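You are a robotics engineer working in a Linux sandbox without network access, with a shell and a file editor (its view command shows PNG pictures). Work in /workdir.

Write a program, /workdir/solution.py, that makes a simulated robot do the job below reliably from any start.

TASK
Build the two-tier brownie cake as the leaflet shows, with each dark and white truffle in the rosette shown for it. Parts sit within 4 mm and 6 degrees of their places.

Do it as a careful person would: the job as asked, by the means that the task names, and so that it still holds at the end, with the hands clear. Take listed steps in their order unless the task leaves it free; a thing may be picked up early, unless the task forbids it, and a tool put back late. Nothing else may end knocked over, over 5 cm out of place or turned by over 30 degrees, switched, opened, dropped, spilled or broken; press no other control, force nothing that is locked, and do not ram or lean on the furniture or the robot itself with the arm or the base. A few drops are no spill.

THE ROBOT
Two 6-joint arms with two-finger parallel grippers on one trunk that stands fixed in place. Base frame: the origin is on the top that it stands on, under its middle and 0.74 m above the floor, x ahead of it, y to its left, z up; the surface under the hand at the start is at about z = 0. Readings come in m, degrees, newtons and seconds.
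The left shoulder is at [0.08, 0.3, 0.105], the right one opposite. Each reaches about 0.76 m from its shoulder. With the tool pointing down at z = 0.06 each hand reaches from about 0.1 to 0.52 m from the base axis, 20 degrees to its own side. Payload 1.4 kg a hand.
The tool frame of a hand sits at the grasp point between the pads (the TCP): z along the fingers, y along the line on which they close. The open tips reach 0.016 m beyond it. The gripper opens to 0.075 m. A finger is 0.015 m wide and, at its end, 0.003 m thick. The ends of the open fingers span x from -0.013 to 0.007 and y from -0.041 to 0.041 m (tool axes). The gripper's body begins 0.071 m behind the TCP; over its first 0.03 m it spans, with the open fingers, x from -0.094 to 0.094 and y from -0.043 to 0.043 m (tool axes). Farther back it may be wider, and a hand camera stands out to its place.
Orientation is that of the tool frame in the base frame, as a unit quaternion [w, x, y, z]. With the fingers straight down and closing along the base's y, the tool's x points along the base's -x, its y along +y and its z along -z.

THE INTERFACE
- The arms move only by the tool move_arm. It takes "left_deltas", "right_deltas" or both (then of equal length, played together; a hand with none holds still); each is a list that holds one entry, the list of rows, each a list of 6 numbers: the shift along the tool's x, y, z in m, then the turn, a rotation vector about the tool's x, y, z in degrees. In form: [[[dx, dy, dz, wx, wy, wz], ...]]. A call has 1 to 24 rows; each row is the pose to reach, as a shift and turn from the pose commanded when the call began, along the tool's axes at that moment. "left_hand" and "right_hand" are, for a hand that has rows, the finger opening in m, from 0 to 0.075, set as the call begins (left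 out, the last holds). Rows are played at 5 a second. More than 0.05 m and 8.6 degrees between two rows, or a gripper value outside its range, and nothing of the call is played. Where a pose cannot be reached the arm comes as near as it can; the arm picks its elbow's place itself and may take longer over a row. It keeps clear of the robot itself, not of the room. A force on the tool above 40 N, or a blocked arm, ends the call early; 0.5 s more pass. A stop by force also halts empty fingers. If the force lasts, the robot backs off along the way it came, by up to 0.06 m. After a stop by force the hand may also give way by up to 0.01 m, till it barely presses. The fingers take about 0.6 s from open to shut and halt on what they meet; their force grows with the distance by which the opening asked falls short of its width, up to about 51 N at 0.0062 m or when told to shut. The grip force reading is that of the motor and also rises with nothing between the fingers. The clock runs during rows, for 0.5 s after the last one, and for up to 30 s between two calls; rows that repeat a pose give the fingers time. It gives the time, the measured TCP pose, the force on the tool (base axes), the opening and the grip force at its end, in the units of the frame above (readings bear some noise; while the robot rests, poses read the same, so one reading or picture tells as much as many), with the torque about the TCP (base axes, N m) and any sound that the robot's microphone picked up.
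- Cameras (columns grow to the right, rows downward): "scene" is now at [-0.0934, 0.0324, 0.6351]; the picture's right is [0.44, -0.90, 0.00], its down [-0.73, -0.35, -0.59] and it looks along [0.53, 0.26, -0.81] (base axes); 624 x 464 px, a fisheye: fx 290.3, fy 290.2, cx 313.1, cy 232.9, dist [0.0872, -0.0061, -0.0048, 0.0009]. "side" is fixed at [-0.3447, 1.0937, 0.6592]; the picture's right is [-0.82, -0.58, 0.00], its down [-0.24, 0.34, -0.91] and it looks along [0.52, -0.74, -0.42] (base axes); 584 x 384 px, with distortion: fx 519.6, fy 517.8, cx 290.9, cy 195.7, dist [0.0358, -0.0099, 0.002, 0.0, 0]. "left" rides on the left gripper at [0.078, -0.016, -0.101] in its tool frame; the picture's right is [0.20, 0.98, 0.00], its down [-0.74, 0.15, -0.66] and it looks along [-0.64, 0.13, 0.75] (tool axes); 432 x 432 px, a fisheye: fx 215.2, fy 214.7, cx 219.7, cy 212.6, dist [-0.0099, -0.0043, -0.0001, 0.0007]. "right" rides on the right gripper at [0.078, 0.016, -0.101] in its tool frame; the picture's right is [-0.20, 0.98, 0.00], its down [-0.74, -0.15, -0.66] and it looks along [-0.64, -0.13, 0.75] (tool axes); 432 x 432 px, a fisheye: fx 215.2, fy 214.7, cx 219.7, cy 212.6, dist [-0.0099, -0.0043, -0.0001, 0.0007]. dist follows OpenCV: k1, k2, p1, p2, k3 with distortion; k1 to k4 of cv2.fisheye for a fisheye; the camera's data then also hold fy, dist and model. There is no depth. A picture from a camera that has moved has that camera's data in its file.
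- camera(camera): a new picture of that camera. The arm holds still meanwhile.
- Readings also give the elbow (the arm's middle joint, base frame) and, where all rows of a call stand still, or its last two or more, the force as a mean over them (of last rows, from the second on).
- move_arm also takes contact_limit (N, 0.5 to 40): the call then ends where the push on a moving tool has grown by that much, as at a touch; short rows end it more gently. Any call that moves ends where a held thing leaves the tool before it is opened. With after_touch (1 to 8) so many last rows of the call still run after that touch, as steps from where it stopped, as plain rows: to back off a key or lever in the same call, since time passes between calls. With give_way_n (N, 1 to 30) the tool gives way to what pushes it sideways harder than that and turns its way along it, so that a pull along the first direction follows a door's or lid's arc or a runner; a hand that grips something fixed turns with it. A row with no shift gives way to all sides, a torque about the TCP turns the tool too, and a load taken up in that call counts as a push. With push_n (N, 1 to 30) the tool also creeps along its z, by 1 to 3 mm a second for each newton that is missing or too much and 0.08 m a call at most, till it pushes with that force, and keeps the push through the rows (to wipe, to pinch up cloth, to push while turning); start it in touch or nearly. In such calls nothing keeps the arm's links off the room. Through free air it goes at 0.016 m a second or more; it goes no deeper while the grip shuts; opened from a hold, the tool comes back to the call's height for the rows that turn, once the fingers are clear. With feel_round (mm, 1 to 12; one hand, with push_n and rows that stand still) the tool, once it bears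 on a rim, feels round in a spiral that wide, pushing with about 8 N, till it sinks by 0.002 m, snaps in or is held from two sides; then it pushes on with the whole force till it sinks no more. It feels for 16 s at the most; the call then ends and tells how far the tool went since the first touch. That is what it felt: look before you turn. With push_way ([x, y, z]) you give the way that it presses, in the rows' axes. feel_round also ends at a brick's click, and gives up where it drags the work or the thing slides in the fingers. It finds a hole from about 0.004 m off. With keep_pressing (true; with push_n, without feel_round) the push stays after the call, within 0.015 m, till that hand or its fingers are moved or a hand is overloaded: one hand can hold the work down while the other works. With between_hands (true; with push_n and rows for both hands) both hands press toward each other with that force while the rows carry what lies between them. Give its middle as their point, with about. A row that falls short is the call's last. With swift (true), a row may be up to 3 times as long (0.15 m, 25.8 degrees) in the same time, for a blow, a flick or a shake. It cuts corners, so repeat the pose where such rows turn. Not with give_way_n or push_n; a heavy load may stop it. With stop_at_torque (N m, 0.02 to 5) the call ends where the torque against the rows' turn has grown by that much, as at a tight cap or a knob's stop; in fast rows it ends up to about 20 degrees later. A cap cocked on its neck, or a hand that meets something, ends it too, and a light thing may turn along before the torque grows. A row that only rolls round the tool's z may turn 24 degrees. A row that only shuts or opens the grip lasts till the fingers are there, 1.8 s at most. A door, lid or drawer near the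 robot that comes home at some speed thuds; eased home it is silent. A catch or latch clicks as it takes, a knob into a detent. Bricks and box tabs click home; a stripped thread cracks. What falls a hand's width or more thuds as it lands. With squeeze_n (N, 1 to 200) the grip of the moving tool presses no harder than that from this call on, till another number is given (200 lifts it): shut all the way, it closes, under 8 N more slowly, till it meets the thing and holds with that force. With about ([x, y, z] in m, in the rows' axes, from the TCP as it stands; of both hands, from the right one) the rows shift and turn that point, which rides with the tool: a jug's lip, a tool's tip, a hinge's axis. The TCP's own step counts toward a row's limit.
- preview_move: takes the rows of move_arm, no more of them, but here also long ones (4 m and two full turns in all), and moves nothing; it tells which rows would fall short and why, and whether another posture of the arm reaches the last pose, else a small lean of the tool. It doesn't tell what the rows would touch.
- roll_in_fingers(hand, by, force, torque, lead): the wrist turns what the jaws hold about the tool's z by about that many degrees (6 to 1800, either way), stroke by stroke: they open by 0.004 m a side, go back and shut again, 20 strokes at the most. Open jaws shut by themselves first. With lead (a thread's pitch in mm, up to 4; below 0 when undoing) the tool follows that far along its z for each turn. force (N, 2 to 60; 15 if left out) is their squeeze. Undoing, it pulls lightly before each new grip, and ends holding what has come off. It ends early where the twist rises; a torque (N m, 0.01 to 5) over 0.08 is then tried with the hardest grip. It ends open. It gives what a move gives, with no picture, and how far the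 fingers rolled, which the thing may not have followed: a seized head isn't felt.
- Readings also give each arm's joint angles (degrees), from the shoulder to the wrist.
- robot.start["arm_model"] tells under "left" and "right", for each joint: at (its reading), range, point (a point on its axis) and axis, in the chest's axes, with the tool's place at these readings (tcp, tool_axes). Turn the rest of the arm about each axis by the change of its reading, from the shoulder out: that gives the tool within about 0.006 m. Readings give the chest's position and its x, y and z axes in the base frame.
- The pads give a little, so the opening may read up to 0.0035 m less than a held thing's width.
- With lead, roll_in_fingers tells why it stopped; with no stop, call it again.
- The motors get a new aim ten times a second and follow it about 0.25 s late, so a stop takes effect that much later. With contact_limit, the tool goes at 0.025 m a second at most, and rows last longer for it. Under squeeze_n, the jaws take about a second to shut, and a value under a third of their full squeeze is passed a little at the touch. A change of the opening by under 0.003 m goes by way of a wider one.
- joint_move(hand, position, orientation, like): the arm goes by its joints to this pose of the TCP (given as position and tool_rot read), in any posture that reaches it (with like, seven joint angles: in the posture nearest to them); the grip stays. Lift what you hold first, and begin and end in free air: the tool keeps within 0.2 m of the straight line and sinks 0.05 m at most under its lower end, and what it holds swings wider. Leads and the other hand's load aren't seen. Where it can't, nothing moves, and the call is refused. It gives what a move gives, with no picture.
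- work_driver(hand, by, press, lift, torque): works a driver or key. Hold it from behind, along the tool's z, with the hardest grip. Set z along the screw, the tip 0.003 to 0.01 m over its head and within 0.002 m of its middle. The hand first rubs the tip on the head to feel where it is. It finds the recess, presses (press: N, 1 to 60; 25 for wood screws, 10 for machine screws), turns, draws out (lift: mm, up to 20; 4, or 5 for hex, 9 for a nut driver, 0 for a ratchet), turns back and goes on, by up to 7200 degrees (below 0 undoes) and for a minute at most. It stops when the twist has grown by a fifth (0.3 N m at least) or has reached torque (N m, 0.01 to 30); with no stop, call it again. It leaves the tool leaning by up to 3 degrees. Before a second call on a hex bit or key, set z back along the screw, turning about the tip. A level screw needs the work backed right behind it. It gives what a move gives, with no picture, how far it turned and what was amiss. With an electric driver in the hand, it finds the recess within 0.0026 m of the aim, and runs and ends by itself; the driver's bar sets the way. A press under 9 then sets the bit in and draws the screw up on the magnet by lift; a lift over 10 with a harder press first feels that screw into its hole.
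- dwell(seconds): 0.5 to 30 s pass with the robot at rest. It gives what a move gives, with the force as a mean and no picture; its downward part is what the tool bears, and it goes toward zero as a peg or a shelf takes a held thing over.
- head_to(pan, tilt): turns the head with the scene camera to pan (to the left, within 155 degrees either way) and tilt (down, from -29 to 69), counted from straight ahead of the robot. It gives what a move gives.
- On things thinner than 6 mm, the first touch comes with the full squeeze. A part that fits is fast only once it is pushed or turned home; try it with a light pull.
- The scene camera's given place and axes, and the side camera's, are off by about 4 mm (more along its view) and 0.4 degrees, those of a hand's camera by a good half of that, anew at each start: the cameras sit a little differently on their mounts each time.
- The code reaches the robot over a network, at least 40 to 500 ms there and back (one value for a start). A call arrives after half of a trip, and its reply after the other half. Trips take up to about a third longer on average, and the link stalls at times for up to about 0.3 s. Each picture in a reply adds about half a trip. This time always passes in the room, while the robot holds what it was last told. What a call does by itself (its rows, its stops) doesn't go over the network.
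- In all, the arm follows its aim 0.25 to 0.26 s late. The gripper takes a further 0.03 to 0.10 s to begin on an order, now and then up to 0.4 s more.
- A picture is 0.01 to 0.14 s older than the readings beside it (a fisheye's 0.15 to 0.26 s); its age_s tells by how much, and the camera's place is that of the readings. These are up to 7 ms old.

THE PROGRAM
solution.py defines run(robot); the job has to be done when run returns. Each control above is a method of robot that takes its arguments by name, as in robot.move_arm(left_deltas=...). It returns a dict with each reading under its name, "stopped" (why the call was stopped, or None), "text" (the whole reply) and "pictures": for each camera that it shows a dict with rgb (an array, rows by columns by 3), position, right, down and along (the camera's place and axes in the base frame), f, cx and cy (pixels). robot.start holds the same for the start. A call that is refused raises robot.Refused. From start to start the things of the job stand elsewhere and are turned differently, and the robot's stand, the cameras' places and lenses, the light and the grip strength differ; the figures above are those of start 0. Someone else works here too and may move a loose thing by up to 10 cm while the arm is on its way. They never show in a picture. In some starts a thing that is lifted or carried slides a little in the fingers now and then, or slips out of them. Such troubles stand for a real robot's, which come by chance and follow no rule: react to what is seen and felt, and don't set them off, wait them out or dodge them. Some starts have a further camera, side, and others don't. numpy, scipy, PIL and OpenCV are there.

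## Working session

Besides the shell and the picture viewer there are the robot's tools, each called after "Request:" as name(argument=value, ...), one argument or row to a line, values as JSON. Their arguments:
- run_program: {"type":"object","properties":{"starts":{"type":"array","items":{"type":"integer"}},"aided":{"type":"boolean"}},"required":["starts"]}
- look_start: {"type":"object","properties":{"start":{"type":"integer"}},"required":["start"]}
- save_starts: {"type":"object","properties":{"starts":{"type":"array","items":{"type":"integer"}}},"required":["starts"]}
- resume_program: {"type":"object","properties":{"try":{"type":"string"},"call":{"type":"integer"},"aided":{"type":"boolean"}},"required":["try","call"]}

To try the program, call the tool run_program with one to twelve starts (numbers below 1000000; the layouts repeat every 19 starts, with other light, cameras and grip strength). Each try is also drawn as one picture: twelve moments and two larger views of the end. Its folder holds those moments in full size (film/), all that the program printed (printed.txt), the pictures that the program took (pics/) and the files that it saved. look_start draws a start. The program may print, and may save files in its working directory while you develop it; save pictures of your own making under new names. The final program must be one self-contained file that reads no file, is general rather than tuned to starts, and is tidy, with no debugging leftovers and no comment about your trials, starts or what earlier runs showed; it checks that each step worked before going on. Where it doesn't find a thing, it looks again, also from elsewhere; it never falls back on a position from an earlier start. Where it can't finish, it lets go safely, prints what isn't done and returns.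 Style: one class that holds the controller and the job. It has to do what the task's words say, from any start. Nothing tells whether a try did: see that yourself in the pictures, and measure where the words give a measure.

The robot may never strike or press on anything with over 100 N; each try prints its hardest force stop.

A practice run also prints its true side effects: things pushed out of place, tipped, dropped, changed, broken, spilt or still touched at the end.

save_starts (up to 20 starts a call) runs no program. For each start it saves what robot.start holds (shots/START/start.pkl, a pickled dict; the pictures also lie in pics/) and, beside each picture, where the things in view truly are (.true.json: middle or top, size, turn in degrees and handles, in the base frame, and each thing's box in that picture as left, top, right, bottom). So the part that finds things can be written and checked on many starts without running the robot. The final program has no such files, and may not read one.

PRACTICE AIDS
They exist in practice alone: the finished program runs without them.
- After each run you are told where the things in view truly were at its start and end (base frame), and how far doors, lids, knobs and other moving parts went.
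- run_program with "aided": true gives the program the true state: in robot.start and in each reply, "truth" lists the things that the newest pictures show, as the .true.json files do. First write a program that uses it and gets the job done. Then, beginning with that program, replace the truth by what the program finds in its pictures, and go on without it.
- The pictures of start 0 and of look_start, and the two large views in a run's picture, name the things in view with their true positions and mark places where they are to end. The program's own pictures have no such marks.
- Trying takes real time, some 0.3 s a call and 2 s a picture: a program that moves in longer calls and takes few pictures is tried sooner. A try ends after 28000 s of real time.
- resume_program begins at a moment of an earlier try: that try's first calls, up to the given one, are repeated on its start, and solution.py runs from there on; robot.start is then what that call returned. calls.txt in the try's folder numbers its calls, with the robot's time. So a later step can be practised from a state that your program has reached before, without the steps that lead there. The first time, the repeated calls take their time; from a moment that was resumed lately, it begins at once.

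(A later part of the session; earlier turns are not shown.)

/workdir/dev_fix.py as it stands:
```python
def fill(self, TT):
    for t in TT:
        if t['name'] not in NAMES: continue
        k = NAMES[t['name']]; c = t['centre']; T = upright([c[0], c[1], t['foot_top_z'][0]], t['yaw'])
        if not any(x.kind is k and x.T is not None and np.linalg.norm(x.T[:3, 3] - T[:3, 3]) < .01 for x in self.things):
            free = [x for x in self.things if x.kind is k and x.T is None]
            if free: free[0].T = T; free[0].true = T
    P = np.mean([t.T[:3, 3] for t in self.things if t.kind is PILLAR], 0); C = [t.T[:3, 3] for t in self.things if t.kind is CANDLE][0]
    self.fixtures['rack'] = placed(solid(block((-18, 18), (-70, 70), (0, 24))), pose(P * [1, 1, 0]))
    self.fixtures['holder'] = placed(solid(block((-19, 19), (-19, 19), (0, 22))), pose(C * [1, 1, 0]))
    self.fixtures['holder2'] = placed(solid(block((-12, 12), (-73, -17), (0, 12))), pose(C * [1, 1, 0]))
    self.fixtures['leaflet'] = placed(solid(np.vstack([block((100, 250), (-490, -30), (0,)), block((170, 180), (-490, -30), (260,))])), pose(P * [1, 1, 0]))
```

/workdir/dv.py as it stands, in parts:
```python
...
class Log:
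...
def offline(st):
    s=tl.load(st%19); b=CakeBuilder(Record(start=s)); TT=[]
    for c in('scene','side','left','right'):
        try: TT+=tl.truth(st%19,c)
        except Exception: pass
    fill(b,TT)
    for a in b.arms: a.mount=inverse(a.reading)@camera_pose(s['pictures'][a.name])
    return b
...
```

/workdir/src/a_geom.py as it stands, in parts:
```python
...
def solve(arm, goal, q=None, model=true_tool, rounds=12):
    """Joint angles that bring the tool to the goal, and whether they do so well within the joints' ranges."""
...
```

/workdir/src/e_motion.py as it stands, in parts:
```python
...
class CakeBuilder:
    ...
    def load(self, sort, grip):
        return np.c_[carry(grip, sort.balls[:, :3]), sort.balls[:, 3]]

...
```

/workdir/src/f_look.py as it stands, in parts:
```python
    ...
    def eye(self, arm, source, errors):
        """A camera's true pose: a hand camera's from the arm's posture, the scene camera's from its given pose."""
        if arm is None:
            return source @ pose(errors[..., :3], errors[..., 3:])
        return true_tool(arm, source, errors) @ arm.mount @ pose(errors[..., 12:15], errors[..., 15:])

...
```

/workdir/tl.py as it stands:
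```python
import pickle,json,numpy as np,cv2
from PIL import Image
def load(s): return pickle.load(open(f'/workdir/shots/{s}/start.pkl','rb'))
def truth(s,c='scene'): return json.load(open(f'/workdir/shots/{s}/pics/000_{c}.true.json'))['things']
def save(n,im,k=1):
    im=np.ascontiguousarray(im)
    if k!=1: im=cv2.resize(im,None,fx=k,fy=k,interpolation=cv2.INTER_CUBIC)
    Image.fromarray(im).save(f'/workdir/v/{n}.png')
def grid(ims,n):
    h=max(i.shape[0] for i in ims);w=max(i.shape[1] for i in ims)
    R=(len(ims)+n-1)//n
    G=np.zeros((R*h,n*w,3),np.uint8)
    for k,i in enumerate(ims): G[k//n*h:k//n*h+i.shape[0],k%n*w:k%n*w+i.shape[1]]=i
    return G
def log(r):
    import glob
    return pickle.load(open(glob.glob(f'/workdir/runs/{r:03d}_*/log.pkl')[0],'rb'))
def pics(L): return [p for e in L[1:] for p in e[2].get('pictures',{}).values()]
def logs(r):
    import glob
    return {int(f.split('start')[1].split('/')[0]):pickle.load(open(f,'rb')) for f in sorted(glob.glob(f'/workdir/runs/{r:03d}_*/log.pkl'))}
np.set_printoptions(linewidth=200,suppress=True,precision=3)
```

Request:
run_program(
  starts=[0,3],
  aided=true,
)

```text
start 0: the program ran to its end; ended at 112 s after 81 calls; force stops 0; side effects: none; picture: runs/012_start0/film.png
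truly, at the start (base frame, m): glazed brownie cake middle [0.278, 0.141, 0.031], turned -98.0 degrees; cake pillar middle [0.46, 0.46, 0.052], turned -90.0 degrees; cake pillar middle [0.46, 0.415, 0.052], turned -90.0 degrees; cake pillar middle [0.46, 0.37, 0.052], turned -90.0 degrees; tier plate middle [0.352, 0.395, 0.031], turned -60.0 degrees; brownie layer middle [0.222, 0.36, 0.01], turned -162.0 degrees; coffee sponge layer middle [0.491, -0.322, 0.01], turned -63.0 degrees; iced top layer middle [0.316, -0.224, 0.013], turned -119.0 degrees; pink candle middle [0.385, -0.195, 0.039], turned -90.0 degrees; chocolate plaque middle [0.385, -0.244, 0.022], turned -90.0 degrees; dark truffle middle [0.323, -0.133, 0.011], turned 53.0 degrees; white truffle middle [0.438, -0.174, 0.011], turned 134.0 degrees; dark truffle middle [0.397, -0.024, 0.011], turned -97.0 degrees; white truffle middle [0.533, -0.089, 0.011], turned -69.0 degrees; dark truffle middle [0.255, -0.026, 0.011], turned -95.0 degrees; white truffle middle [0.108, -0.089, 0.011], turned 138.0 degrees
truly, at the end (base frame, m): glazed brownie cake middle [0.278, 0.141, 0.031], turned -98.0 degrees; cake pillar middle [0.46, 0.46, 0.052], turned -90.0 degrees; cake pillar middle [0.46, 0.415, 0.052], turned -90.0 degrees; cake pillar middle [0.46, 0.37, 0.052], turned -90.0 degrees; tier plate middle [0.352, 0.395, 0.031], turned -60.0 degrees; brownie layer middle [0.222, 0.36, 0.01], turned -162.0 degrees; coffee sponge layer middle [0.491, -0.322, 0.01], turned -63.0 degrees; iced top layer middle [0.316, -0.224, 0.013], turned -119.0 degrees; pink candle middle [0.385, -0.195, 0.039], turned -90.0 degrees; chocolate plaque middle [0.385, -0.244, 0.022], turned -90.0 degrees; dark truffle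 middle [0.323, -0.133, 0.011], turned 53.0 degrees; white truffle middle [0.438, -0.174, 0.011], turned 134.0 degrees; dark truffle middle [0.397, -0.024, 0.011], turned -97.0 degrees; white truffle middle [0.533, -0.089, 0.011], turned -69.0 degrees; dark truffle middle [0.255, -0.026, 0.011], turned -95.0 degrees; white truffle middle [0.108, -0.089, 0.011], turned 138.0 degrees
[8 20s] scene cak:0.99 pil:0.00 pil:0.00 pil:0.43 whi:0.69 dar:1.00 whi:0.75 dar:1.00 whi:0.73 dar:1.00 pla:1.00 tie:1.00 bro:0.96 cof:0.98 ice:0.88 can:1.00
[81 111s] cpu 5

start 3: the program ran to its end; ended at 88 s after 80 calls; force stops 0; side effects: none; picture: runs/012_start3/film.png
truly, at the start (base frame, m): glazed brownie cake middle [0.343, 0.054, 0.031], turned -90.0 degrees; cake pillar middle [0.46, 0.36, 0.052], turned -90.0 degrees; cake pillar middle [0.46, 0.315, 0.052], turned -90.0 degrees; cake pillar middle [0.46, 0.27, 0.052], turned -90.0 degrees; tier plate middle [0.243, 0.294, 0.031], turned -145.0 degrees; brownie layer middle [0.627, 0.328, 0.01], turned 7.0 degrees; coffee sponge layer middle [0.553, -0.314, 0.01], turned -5.0 degrees; iced top layer middle [0.443, -0.149, 0.013], turned 117.0 degrees; pink candle middle [0.385, -0.295, 0.039], turned -90.0 degrees; chocolate plaque middle [0.385, -0.344, 0.022], turned -90.0 degrees; dark truffle middle [0.507, 0.066, 0.011], turned -177.0 degrees; white truffle middle [0.176, -0.249, 0.011], turned 91.0 degrees; dark truffle middle [0.298, -0.341, 0.011], turned -20.0 degrees; white truffle middle [0.432, -0.247, 0.011], turned 96.0 degrees; dark truffle middle [0.255, -0.38, 0.011], turned 0.0 degrees; white truffle middle [0.189, -0.127, 0.011], turned -83.0 degrees
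truly, at the end (base frame, m): glazed brownie cake middle [0.343, 0.054, 0.031], turned -90.0 degrees; cake pillar middle [0.46, 0.36, 0.052], turned -90.0 degrees; cake pillar middle [0.46, 0.315, 0.052], turned -90.0 degrees; cake pillar middle [0.46, 0.27, 0.052], turned -90.0 degrees; tier plate middle [0.243, 0.294, 0.031], turned -145.0 degrees; brownie layer middle [0.627, 0.328, 0.01], turned 7.0 degrees; coffee sponge layer middle [0.553, -0.314, 0.01], turned -5.0 degrees; iced top layer middle [0.443, -0.149, 0.013], turned 117.0 degrees; pink candle middle [0.385, -0.295, 0.039], turned -90.0 degrees; chocolate plaque middle [0.385, -0.344, 0.022], turned -90.0 degrees; dark truffle middle [0.507, 0.066, 0.011], turned -177.0 degrees; white truffle middle [0.176, -0.249, 0.011], turned 91.0 degrees; dark truffle middle [0.298, -0.341, 0.011], turned -20.0 degrees; white truffle middle [0.432, -0.247, 0.011], turned 96.0 degrees; dark truffle middle [0.255, -0.38, 0.011], turned 0.0 degrees; white truffle middle [0.189, -0.127, 0.011], turned -83.0 degrees
[8 18s] scene cak:0.98 pil:0.65 pil:0.65 pil:0.70 whi:0.80 dar:1.00 whi:0.69 dar:1.00 whi:0.67 dar:0.00 pla:1.00 tie:0.98 bro:1.00 cof:0.97 ice:0.87 can:1.00
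[80 88s] cpu 5
```

```bash
cd /workdir; cat > t9.py <<'E'
from dv import *
for st in (0,3):
    R,err,mount=pickle.load(open(f'runs/012_start{st}/ramp.pkl','rb')); b=offline(st); arm=b.arms[0]; arm.errors=err; arm.mount=mount
    D=[]
    for t,aim,m0,m,ang,E,sc in R:
        q,_=solve(arm,E,m,lambda a,q:b.eye(a,q,a.errors)); D.append(q-m)
    D=np.array(D); D-=D.mean(0); last=R[0][3]
    for (t,aim,m0,m,ang,E,sc),d in zip(R,D):
        f=lambda v:' '.join('%5.2f'%x for x in v)
        if st==0: print('%4s'%t,'dm',f(m-last),'| lead',f(aim-m),'| link-m',f(d),'| m0-m',f(m0-m),'| ang-m',f(ang-m))
        else: print('%4s'%t,'dm',f(m-last),'| lead',f(aim-m),'| link-m',f(d))
        last=m
E
python t9.py
```

```text
 pre dm  0.00  0.00  0.00  0.00  0.00  0.00 | lead  0.24  0.68  1.10 -1.43  0.70  0.72 | link-m -0.06  0.04 -0.06  0.23 -0.26 -0.18 | m0-m -0.06 -0.02 -0.16  0.34 -0.49 -0.42 | ang-m -0.07 -0.08 -0.12  0.35 -0.49 -0.46
  up dm  0.07  0.04  0.25 -0.73  0.11  0.24 | lead  0.37  0.83  1.05 -0.90  0.79  0.68 | link-m -0.20 -0.09  0.01 -0.01 -0.13 -0.12 | m0-m -0.04 -0.04  0.00  0.08 -0.05 -0.07 | ang-m -0.04 -0.02  0.03  0.18 -0.10 -0.10
  up dm  0.35  0.47  0.44 -0.32  0.36  0.35 | lead  0.22  0.56  0.81 -0.78  0.63  0.53 | link-m -0.10 -0.09 -0.03  0.05 -0.08 -0.07 | m0-m -0.09 -0.14 -0.14  0.21 -0.17 -0.22 | ang-m -0.09 -0.19 -0.01  0.11 -0.15 -0.15
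  up dm  0.03  0.01  0.03 -0.11  0.04  0.05 | lead  0.38  0.75  0.98 -0.86  0.80  0.68 | link-m -0.17 -0.07 -0.03  0.04 -0.08 -0.13 | m0-m -0.01 -0.03 -0.07  0.19  0.03 -0.07 | ang-m -0.03 -0.10 -0.03  0.12  0.01 -0.10
  up dm  0.14 -0.03  0.50 -0.43  0.04  0.13 | lead  0.45  0.99  0.68 -0.63  0.96  0.75 | link-m -0.11  0.04 -0.11  0.11 -0.01  0.00 | m0-m -0.08 -0.01 -0.05  0.23 -0.04 -0.12 | ang-m -0.06  0.03 -0.03  0.15 -0.03 -0.13
ease dm -0.03 -0.03 -0.03  0.01 -0.03 -0.04 | lead  0.12  0.06 -0.13 -0.04  0.31  0.18 | link-m -0.09  0.08 -0.07  0.05  0.01  0.06 | m0-m -0.07 -0.04 -0.01  0.11 -0.07 -0.10 | ang-m -0.04 -0.04 -0.00  0.14 -0.09 -0.08
 rev dm -0.15  0.00 -0.05  0.03 -0.07 -0.04 | lead  0.06 -0.51 -0.60  0.30 -0.02 -0.15 | link-m  0.02  0.04  0.00 -0.01  0.02  0.04 | m0-m  0.01  0.02 -0.03  0.08  0.00 -0.00 | ang-m  0.01 -0.04 -0.05  0.12 -0.02 -0.04
go-1 dm -0.03 -0.01 -0.35  0.31  0.01  0.03 | lead -0.08 -0.67 -0.42  0.15 -0.20 -0.36 | link-m  0.10  0.12 -0.03 -0.03  0.09  0.12 | m0-m -0.11  0.08 -0.07  0.06 -0.13 -0.07 | ang-m -0.06 -0.04 -0.00  0.01 -0.03 -0.07
go-1 dm -0.25  0.00 -0.03 -0.01 -0.12 -0.31 | lead  0.00 -0.85 -0.55  0.33 -0.26 -0.21 | link-m  0.27 -0.04  0.11 -0.10  0.15  0.10 | m0-m -0.03  0.01 -0.06  0.16 -0.06 -0.03 | ang-m -0.01 -0.04  0.03  0.11 -0.02  0.04
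go-1 dm  0.01 -0.00 -0.23  0.16  0.03 -0.02 | lead -0.18 -1.02 -0.49  0.34 -0.45 -0.36 | link-m  0.17 -0.03  0.10 -0.08  0.04  0.03 | m0-m -0.05  0.03 -0.08  0.11 -0.04 -0.03 | ang-m -0.02 -0.04  0.06  0.05 -0.04 -0.04
go-1 dm  0.05 -0.05 -0.11  0.17  0.03  0.03 | lead -0.39 -1.14 -0.56  0.34 -0.65 -0.57 | link-m  0.20  0.01  0.14 -0.14  0.11  0.08 | m0-m -0.10 -0.01  0.03  0.04 -0.08 -0.17 | ang-m -0.06  0.01  0.07  0.08 -0.07 -0.07
go-1 dm -0.15 -0.51 -0.01 -0.04 -0.14 -0.22 | lead -0.41 -0.80 -0.72  0.55 -0.69 -0.51 | link-m  0.19  0.01  0.08 -0.06  0.09  0.07 | m0-m -0.04  0.01 -0.07  0.15 -0.00 -0.08 | ang-m -0.01 -0.08  0.07  0.12 -0.03 -0.05
go-1 dm -0.32 -0.06 -0.03  0.16 -0.06 -0.28 | lead -0.27 -0.91 -0.86  0.56 -0.80 -0.41 | link-m  0.24  0.01  0.13 -0.15  0.10  0.10 | m0-m  0.07  0.06 -0.06  0.01  0.02  0.01 | ang-m  0.00 -0.02 -0.00 -0.04 -0.08  0.03
go-1 dm -0.19 -0.04 -0.12  0.21 -0.47 -0.19 | lead -0.25 -1.04 -0.92  0.51 -0.50 -0.39 | link-m  0.24  0.07  0.06 -0.10  0.22  0.14 | m0-m  0.01  0.03 -0.02 -0.04  0.19  0.09 | ang-m -0.01  0.02  0.02  0.05  0.09  0.01
go-1 dm -0.05  0.05 -0.54  0.38 -0.05 -0.05 | lead -0.37 -1.26 -0.55  0.31 -0.61 -0.51 | link-m  0.26  0.06  0.05 -0.10  0.20  0.12 | m0-m -0.03  0.06 -0.01  0.06 -0.04 -0.03 | ang-m -0.06 -0.03  0.06 -0.03 -0.05 -0.04
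go-1 dm -0.23 -0.47 -0.04  0.05 -0.18 -0.26 | lead -0.30 -0.96 -0.68  0.43 -0.60 -0.42 | link-m  0.29  0.01  0.10 -0.10  0.20  0.13 | m0-m -0.05 -0.03 -0.01  0.05 -0.06 -0.01 | ang-m -0.02 -0.07 -0.01  0.02 -0.07  0.03
ease dm  0.14  0.03  0.04 -0.04  0.09  0.07 | lead -0.09 -0.04  0.13 -0.13 -0.02  0.13 | link-m  0.17 -0.04  0.07 -0.08  0.13  0.08 | m0-m -0.02 -0.02 -0.02  0.06 -0.02 -0.06 | ang-m -0.06  0.01  0.05  0.06 -0.06 -0.05
 rev dm  0.24 -0.00  0.49 -0.37  0.10  0.14 | lead -0.12  0.53  0.15 -0.12  0.29  0.36 | link-m -0.11  0.06 -0.08  0.12 -0.03 -0.07 | m0-m -0.06 -0.01 -0.05  0.22 -0.08 -0.12 | ang-m -0.10  0.01 -0.03  0.23 -0.07 -0.09
 go1 dm  0.01  0.01  0.03 -0.00 -0.03 -0.00 | lead  0.04  0.69  0.29 -0.29  0.49  0.54 | link-m -0.12 -0.01 -0.04  0.02 -0.02 -0.07 | m0-m -0.03  0.07 -0.12  0.17 -0.04 -0.08 | ang-m -0.11 -0.00 -0.07  0.03 -0.03 -0.08
 go1 dm  0.01  0.22 -0.01  0.02  0.06  0.01 | lead  0.21  0.64  0.47 -0.48  0.60  0.70 | link-m -0.17 -0.12  0.09 -0.10 -0.12 -0.09 | m0-m -0.06 -0.01 -0.01  0.02 -0.14 -0.08 | ang-m -0.01 -0.02  0.05  0.01 -0.09 -0.09
 go1 dm  0.05  0.28  0.15 -0.12 -0.01  0.07 | lead  0.33  0.54  0.50 -0.52  0.79  0.80 | link-m -0.14  0.06 -0.18  0.14 -0.04 -0.07 | m0-m -0.02  0.06 -0.17  0.23 -0.03 -0.07 | ang-m -0.06  0.00 -0.10  0.14 -0.08 -0.07
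 go1 dm  0.34  0.03 -0.05  0.05  0.34  0.31 | lead  0.16  0.68  0.72 -0.75  0.61  0.66 | link-m -0.15  0.07 -0.14  0.09 -0.06 -0.03 | m0-m -0.14  0.01 -0.08  0.09 -0.18 -0.18 | ang-m -0.10 -0.02 -0.05  0.09 -0.12 -0.07
 go1 dm  0.10  0.05  0.22 -0.53  0.02  0.11 | lead  0.23  0.80  0.67 -0.39  0.76  0.72 | link-m -0.18 -0.07 -0.06  0.10 -0.14 -0.12 | m0-m -0.06 -0.06 -0.02  0.16 -0.07 -0.12 | ang-m -0.00 -0.08 -0.07  0.22 -0.04 -0.08
 go1 dm  0.17  0.28  0.08 -0.05  0.35  0.14 | lead  0.22  0.68  0.76 -0.51  0.58  0.75 | link-m -0.14  0.04 -0.09  0.09 -0.11 -0.03 | m0-m -0.04 -0.08  0.05  0.03 -0.11 -0.10 | ang-m -0.08 -0.06  0.05  0.06 -0.09 -0.12
 go1 dm  0.14  0.10  0.33 -0.22  0.05  0.14 | lead  0.25  0.75  0.59 -0.46  0.71  0.78 | link-m -0.18 -0.14  0.04 -0.05 -0.13 -0.10 | m0-m -0.04  0.02 -0.13  0.15 -0.11 -0.10 | ang-m -0.02 -0.06 -0.08  0.08 -0.04 -0.06
 go1 dm  0.14  0.01  0.26 -0.21  0.02  0.15 | lead  0.28  0.91  0.51 -0.42  0.86  0.79 | link-m -0.14 -0.05  0.03 -0.02 -0.07 -0.04 | m0-m -0.04 -0.04  0.03  0.02 -0.00 -0.13 | ang-m -0.06 -0.07  0.06  0.10 -0.06 -0.12
 go1 dm  0.20  0.32  0.28 -0.17  0.38  0.21 | lead  0.25  0.76  0.39 -0.42  0.65  0.75 | link-m -0.08  0.04 -0.11  0.08 -0.06  0.02 | m0-m -0.08  0.02 -0.10  0.13 -0.16 -0.05 | ang-m -0.06  0.00 -0.03  0.06 -0.14 -0.13
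 pre dm  0.00  0.00  0.00  0.00  0.00  0.00 | lead  0.46  0.28  1.54 -1.49  1.28  1.03 | link-m -0.94 -1.42 -0.72  0.53 -0.41 -0.90
  up dm  0.09  0.02  0.45 -0.68  0.55  0.48 | lead  0.57  0.46  1.30 -1.01  0.93  0.75 | link-m -0.21 -0.15  0.01 -0.09 -0.15 -0.15
  up dm  0.23  0.01  0.62 -0.56  0.17  0.28 | lead  0.54  0.66  0.88 -0.65  0.97  0.66 | link-m -0.30 -0.00 -0.02  0.13 -0.20 -0.21
  up dm  0.03  0.01  0.37 -0.32  0.13  0.17 | lead  0.70  0.84  0.71 -0.53  1.03  0.69 | link-m -0.10  0.05 -0.11  0.15 -0.02 -0.01
  up dm  0.52  0.06 -0.11  0.04  0.48  0.08 | lead  0.38  0.99  1.02 -0.77  0.75  0.81 | link-m -0.17 -0.08  0.11 -0.07 -0.06  0.03
ease dm -0.06 -0.06 -0.02  0.02 -0.03 -0.05 | lead  0.09  0.10  0.19 -0.18  0.10  0.24 | link-m -0.06 -0.01  0.17 -0.13  0.04  0.07
 rev dm -0.13 -0.04  0.02  0.09 -0.07  0.01 | lead  0.01 -0.43 -0.34  0.09 -0.24 -0.15 | link-m  0.08  0.04  0.15 -0.21  0.12  0.05
go-1 dm -0.10 -0.03  0.02  0.22 -0.02 -0.09 | lead -0.06 -0.57 -0.52  0.04 -0.39 -0.23 | link-m  0.18  0.07  0.10 -0.08  0.12  0.12
go-1 dm -0.07 -0.03  0.01 -0.00 -0.01 -0.08 | lead -0.16 -0.71 -0.71  0.21 -0.55 -0.32 | link-m  0.23  0.03  0.17 -0.15  0.10  0.11
go-1 dm -0.06 -0.04  0.01 -0.02 -0.23 -0.14 | lead -0.28 -0.84 -0.89  0.41 -0.48 -0.35 | link-m  0.32  0.20 -0.04  0.01  0.27  0.24
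go-1 dm -0.06 -0.01 -0.03  0.02 -0.06 -0.14 | lead -0.39 -1.00 -1.03  0.56 -0.59 -0.38 | link-m  0.31  0.19  0.00 -0.02  0.13  0.19
go-1 dm -0.05  0.01 -0.14  0.25 -0.02 -0.07 | lead -0.51 -1.19 -1.06  0.47 -0.74 -0.48 | link-m  0.31  0.09  0.19 -0.21  0.14  0.16
go-1 dm -0.09 -0.07 -0.28  0.40 -0.00 -0.08 | lead -0.59 -1.29 -0.96  0.25 -0.91 -0.57 | link-m  0.28  0.17  0.04 -0.15  0.12  0.14
go-1 dm -0.37 -0.17 -0.19  0.14 -0.35 -0.47 | lead -0.39 -1.29 -0.94  0.28 -0.73 -0.28 | link-m  0.32  0.18  0.01 -0.00  0.19  0.25
go-1 dm -0.30 -0.10 -0.07  0.05 -0.20 -0.02 | lead -0.26 -1.36 -1.04  0.40 -0.70 -0.43 | link-m  0.42  0.17  0.17 -0.14  0.20  0.14
go-1 dm -0.05 -0.10 -0.13  0.02 -0.28 -0.19 | lead -0.38 -1.43 -1.07  0.55 -0.59 -0.41 | link-m  0.34  0.27  0.08 -0.00  0.25  0.28
ease dm  0.03  0.03  0.00  0.06  0.04  0.02 | lead -0.06 -0.51 -0.22 -0.11  0.06  0.19 | link-m  0.26  0.18 -0.12  0.09  0.09  0.14
 rev dm  0.10  0.06 -0.09 -0.07  0.11  0.08 | lead  0.04 -0.00  0.38 -0.40  0.35  0.48 | link-m  0.15  0.09  0.00  0.08 -0.05  0.06
 go1 dm  0.14 -0.01  0.31 -0.36  0.02  0.07 | lead  0.07  0.18  0.23 -0.21  0.51  0.59 | link-m  0.02  0.06 -0.04  0.02 -0.04 -0.01
 go1 dm  0.08  0.02  0.00 -0.01  0.00  0.11 | lead  0.16  0.33  0.40 -0.37  0.67  0.64 | link-m -0.09  0.06 -0.02  0.02 -0.08 -0.06
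 go1 dm  0.06  0.00  0.05 -0.11  0.00  0.10 | lead  0.27  0.50  0.52 -0.43  0.84  0.71 | link-m -0.14  0.04 -0.04  0.07 -0.08 -0.05
 go1 dm  0.02  0.02 -0.02 -0.02  0.22  0.15 | lead  0.42  0.65  0.71 -0.58  0.79  0.73 | link-m -0.15  0.04 -0.03  0.01 -0.13 -0.04
 go1 dm  0.23  0.04  0.04 -0.25  0.10  0.24 | lead  0.37  0.78  0.84 -0.51  0.86  0.66 | link-m -0.24 -0.08  0.06  0.00 -0.12 -0.10
 go1 dm  0.01  0.18  0.41 -0.30  0.15  0.13 | lead  0.53  0.77  0.60 -0.38  0.88  0.70 | link-m -0.21 -0.11 -0.18  0.15 -0.24 -0.12
 go1 dm  0.15  0.18 -0.12  0.10  0.11  0.20 | lead  0.55  0.77  0.90 -0.65  0.95  0.67 | link-m -0.14 -0.03  0.07 -0.05 -0.04 -0.05
 go1 dm  0.08  0.01  0.08 -0.22 -0.01  0.07 | lead  0.64  0.93  0.99 -0.60  1.12  0.76 | link-m -0.20 -0.09  0.07  0.06 -0.08 -0.09
 go1 dm  0.25 -0.04  0.50 -0.24  0.20  0.38 | lead  0.56  1.13  0.66 -0.54  1.09  0.55 | link-m -0.24  0.02 -0.06 -0.01 -0.07 -0.17
```

```bash
cd /workdir; python - <<'E'
import pickle
s=pickle.load(open('shots/0/start.pkl','rb')); p=s['pictures']['left']
print({k:v for k,v in p.items() if k!='rgb'}); print(s['arm_model']['left']['range'], s['arm_model']['left']['at'])
import json
for t in json.load(open('shots/0/pics/000_scene.true.json'))['things']: print(t)
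from dv import *
L=Log(12,0); print([c['reply'].keys() for c in L.calls if c['control']=='camera'][2]); print([c['reply'] for c in L.calls if c['control']=='move_arm'][12].keys())
E
```

```text
{'position': array([0.3206, 0.2795, 0.216 ]), 'right': array([-0.2114,  0.9773, -0.0104]), 'down': array([0.7435, 0.1677, 0.6473]), 'along': array([ 0.6344,  0.1292, -0.7622]), 'f': 215.2, 'cx': 219.7, 'cy': 212.6, 'fy': 214.7, 'dist': array([-0.0099, -0.0043, -0.0001,  0.0007]), 'model': 'fisheye', 'age_s': 0.197}
[[-148.0, 173.0], [-88.0, 118.0], [0.0, 0.0], [2.0, 175.0], [-88.0, 88.0], [2.0, 178.0], [-118.0, 118.0]] [0.46, 25.08, 0.0, 76.39, 79.15, 89.24, 0.9]
{'name': 'glazed brownie cake', 'centre': [0.278, 0.141, 0.031], 'size': [0.236, 0.236, 0.061], 'yaw': -98.0, 'tilt': 0, 'foot_top_z': [0.0, 0.061], 'box': [291, 216, 382, 302]}
{'name': 'cake pillar', 'centre': [0.46, 0.46, 0.052], 'size': [0.015, 0.015, 0.095], 'yaw': -90.0, 'tilt': 0, 'foot_top_z': [0.004, 0.099]}
{'name': 'cake pillar', 'centre': [0.46, 0.415, 0.052], 'size': [0.015, 0.015, 0.095], 'yaw': -90.0, 'tilt': 0, 'foot_top_z': [0.004, 0.099], 'box': [275, 157, 281, 179]}
{'name': 'cake pillar', 'centre': [0.46, 0.37, 0.052], 'size': [0.015, 0.015, 0.095], 'yaw': -90.0, 'tilt': 0, 'foot_top_z': [0.004, 0.099]}
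{'name': 'tier plate', 'centre': [0.352, 0.395, 0.031], 'size': [0.1, 0.1, 0.062], 'yaw': -60.0, 'tilt': 0, 'foot_top_z': [0.0, 0.062], 'box': [254, 192, 283, 219]}
{'name': 'brownie layer', 'centre': [0.222, 0.36, 0.01], 'size': [0.059, 0.059, 0.02], 'yaw': -162.0, 'tilt': 0, 'foot_top_z': [0.0, 0.02], 'box': [252, 232, 264, 253]}
{'name': 'coffee sponge layer', 'centre': [0.491, -0.322, 0.01], 'size': [0.059, 0.059, 0.02], 'yaw': -63.0, 'tilt': 0, 'foot_top_z': [0.0, 0.02], 'box': [500, 246, 522, 269]}
{'name': 'iced top layer', 'centre': [0.316, -0.224, 0.013], 'size': [0.059, 0.059, 0.026], 'yaw': -119.0, 'tilt': 0, 'foot_top_z': [0.0, 0.026], 'box': [462, 283, 488, 310]}
{'name': 'pink candle', 'centre': [0.385, -0.195, 0.039], 'size': [0.01, 0.01, 0.07], 'yaw': -90.0, 'tilt': 0, 'foot_top_z': [0.004, 0.074], 'box': [468, 258, 480, 271]}
{'name': 'chocolate plaque', 'centre': [0.385, -0.244, 0.022], 'size': [0.034, 0.005, 0.036], 'yaw': -90.0, 'tilt': 0, 'foot_top_z': [0.004, 0.04], 'box': [478, 269, 496, 281]}
{'name': 'dark truffle', 'centre': [0.323, -0.133, 0.011], 'size': [0.024, 0.024, 0.022], 'yaw': 53.0, 'tilt': 0, 'foot_top_z': [0.0, 0.023], 'box': [437, 277, 447, 288]}
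{'name': 'white truffle', 'centre': [0.438, -0.174, 0.011], 'size': [0.024, 0.024, 0.022], 'yaw': 134.0, 'tilt': 0, 'foot_top_z': [0.0, 0.023], 'box': [459, 249, 468, 258]}
{'name': 'dark truffle', 'centre': [0.397, -0.024, 0.011], 'size': [0.024, 0.024, 0.022], 'yaw': -97.0, 'tilt': 0, 'foot_top_z': [0.0, 0.023], 'box': [405, 240, 415, 251]}
{'name': 'white truffle', 'centre': [0.533, -0.089, 0.011], 'size': [0.024, 0.024, 0.022], 'yaw': -69.0, 'tilt': 0, 'foot_top_z': [0.0, 0.023], 'box': [437, 213, 446, 223]}
{'name': 'dark truffle', 'centre': [0.255, -0.026, 0.011], 'size': [0.024, 0.024, 0.022], 'yaw': -95.0, 'tilt': 0, 'foot_top_z': [0.0, 0.023], 'box': [390, 284, 401, 296]}
{'name': 'white truffle', 'centre': [0.108, -0.089, 0.011], 'size': [0.024, 0.024, 0.022], 'yaw': 138.0, 'tilt': 0, 'foot_top_z': [0.0, 0.023], 'box': [395, 349, 409, 362]}
dict_keys(['stopped', 'taken', 'truth'])
dict_keys(['stopped', 'time_s', 'left_position', 'left_tool_rot', 'left_force', 'left_mean force', 'left_ft_torque', 'left_grip_width', 'left_grip_force', 'left_joint angles', 'left_elbow', 'right_position', 'right_tool_rot', 'right_force', 'right_mean force', 'right_ft_torque', 'right_grip_width', 'right_grip_force', 'right_joint angles', 'right_elbow', "left joints allow a turn about the tool's z of", 'chest position', 'chest axes', 'head pan, tilt', 'truth'])
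```

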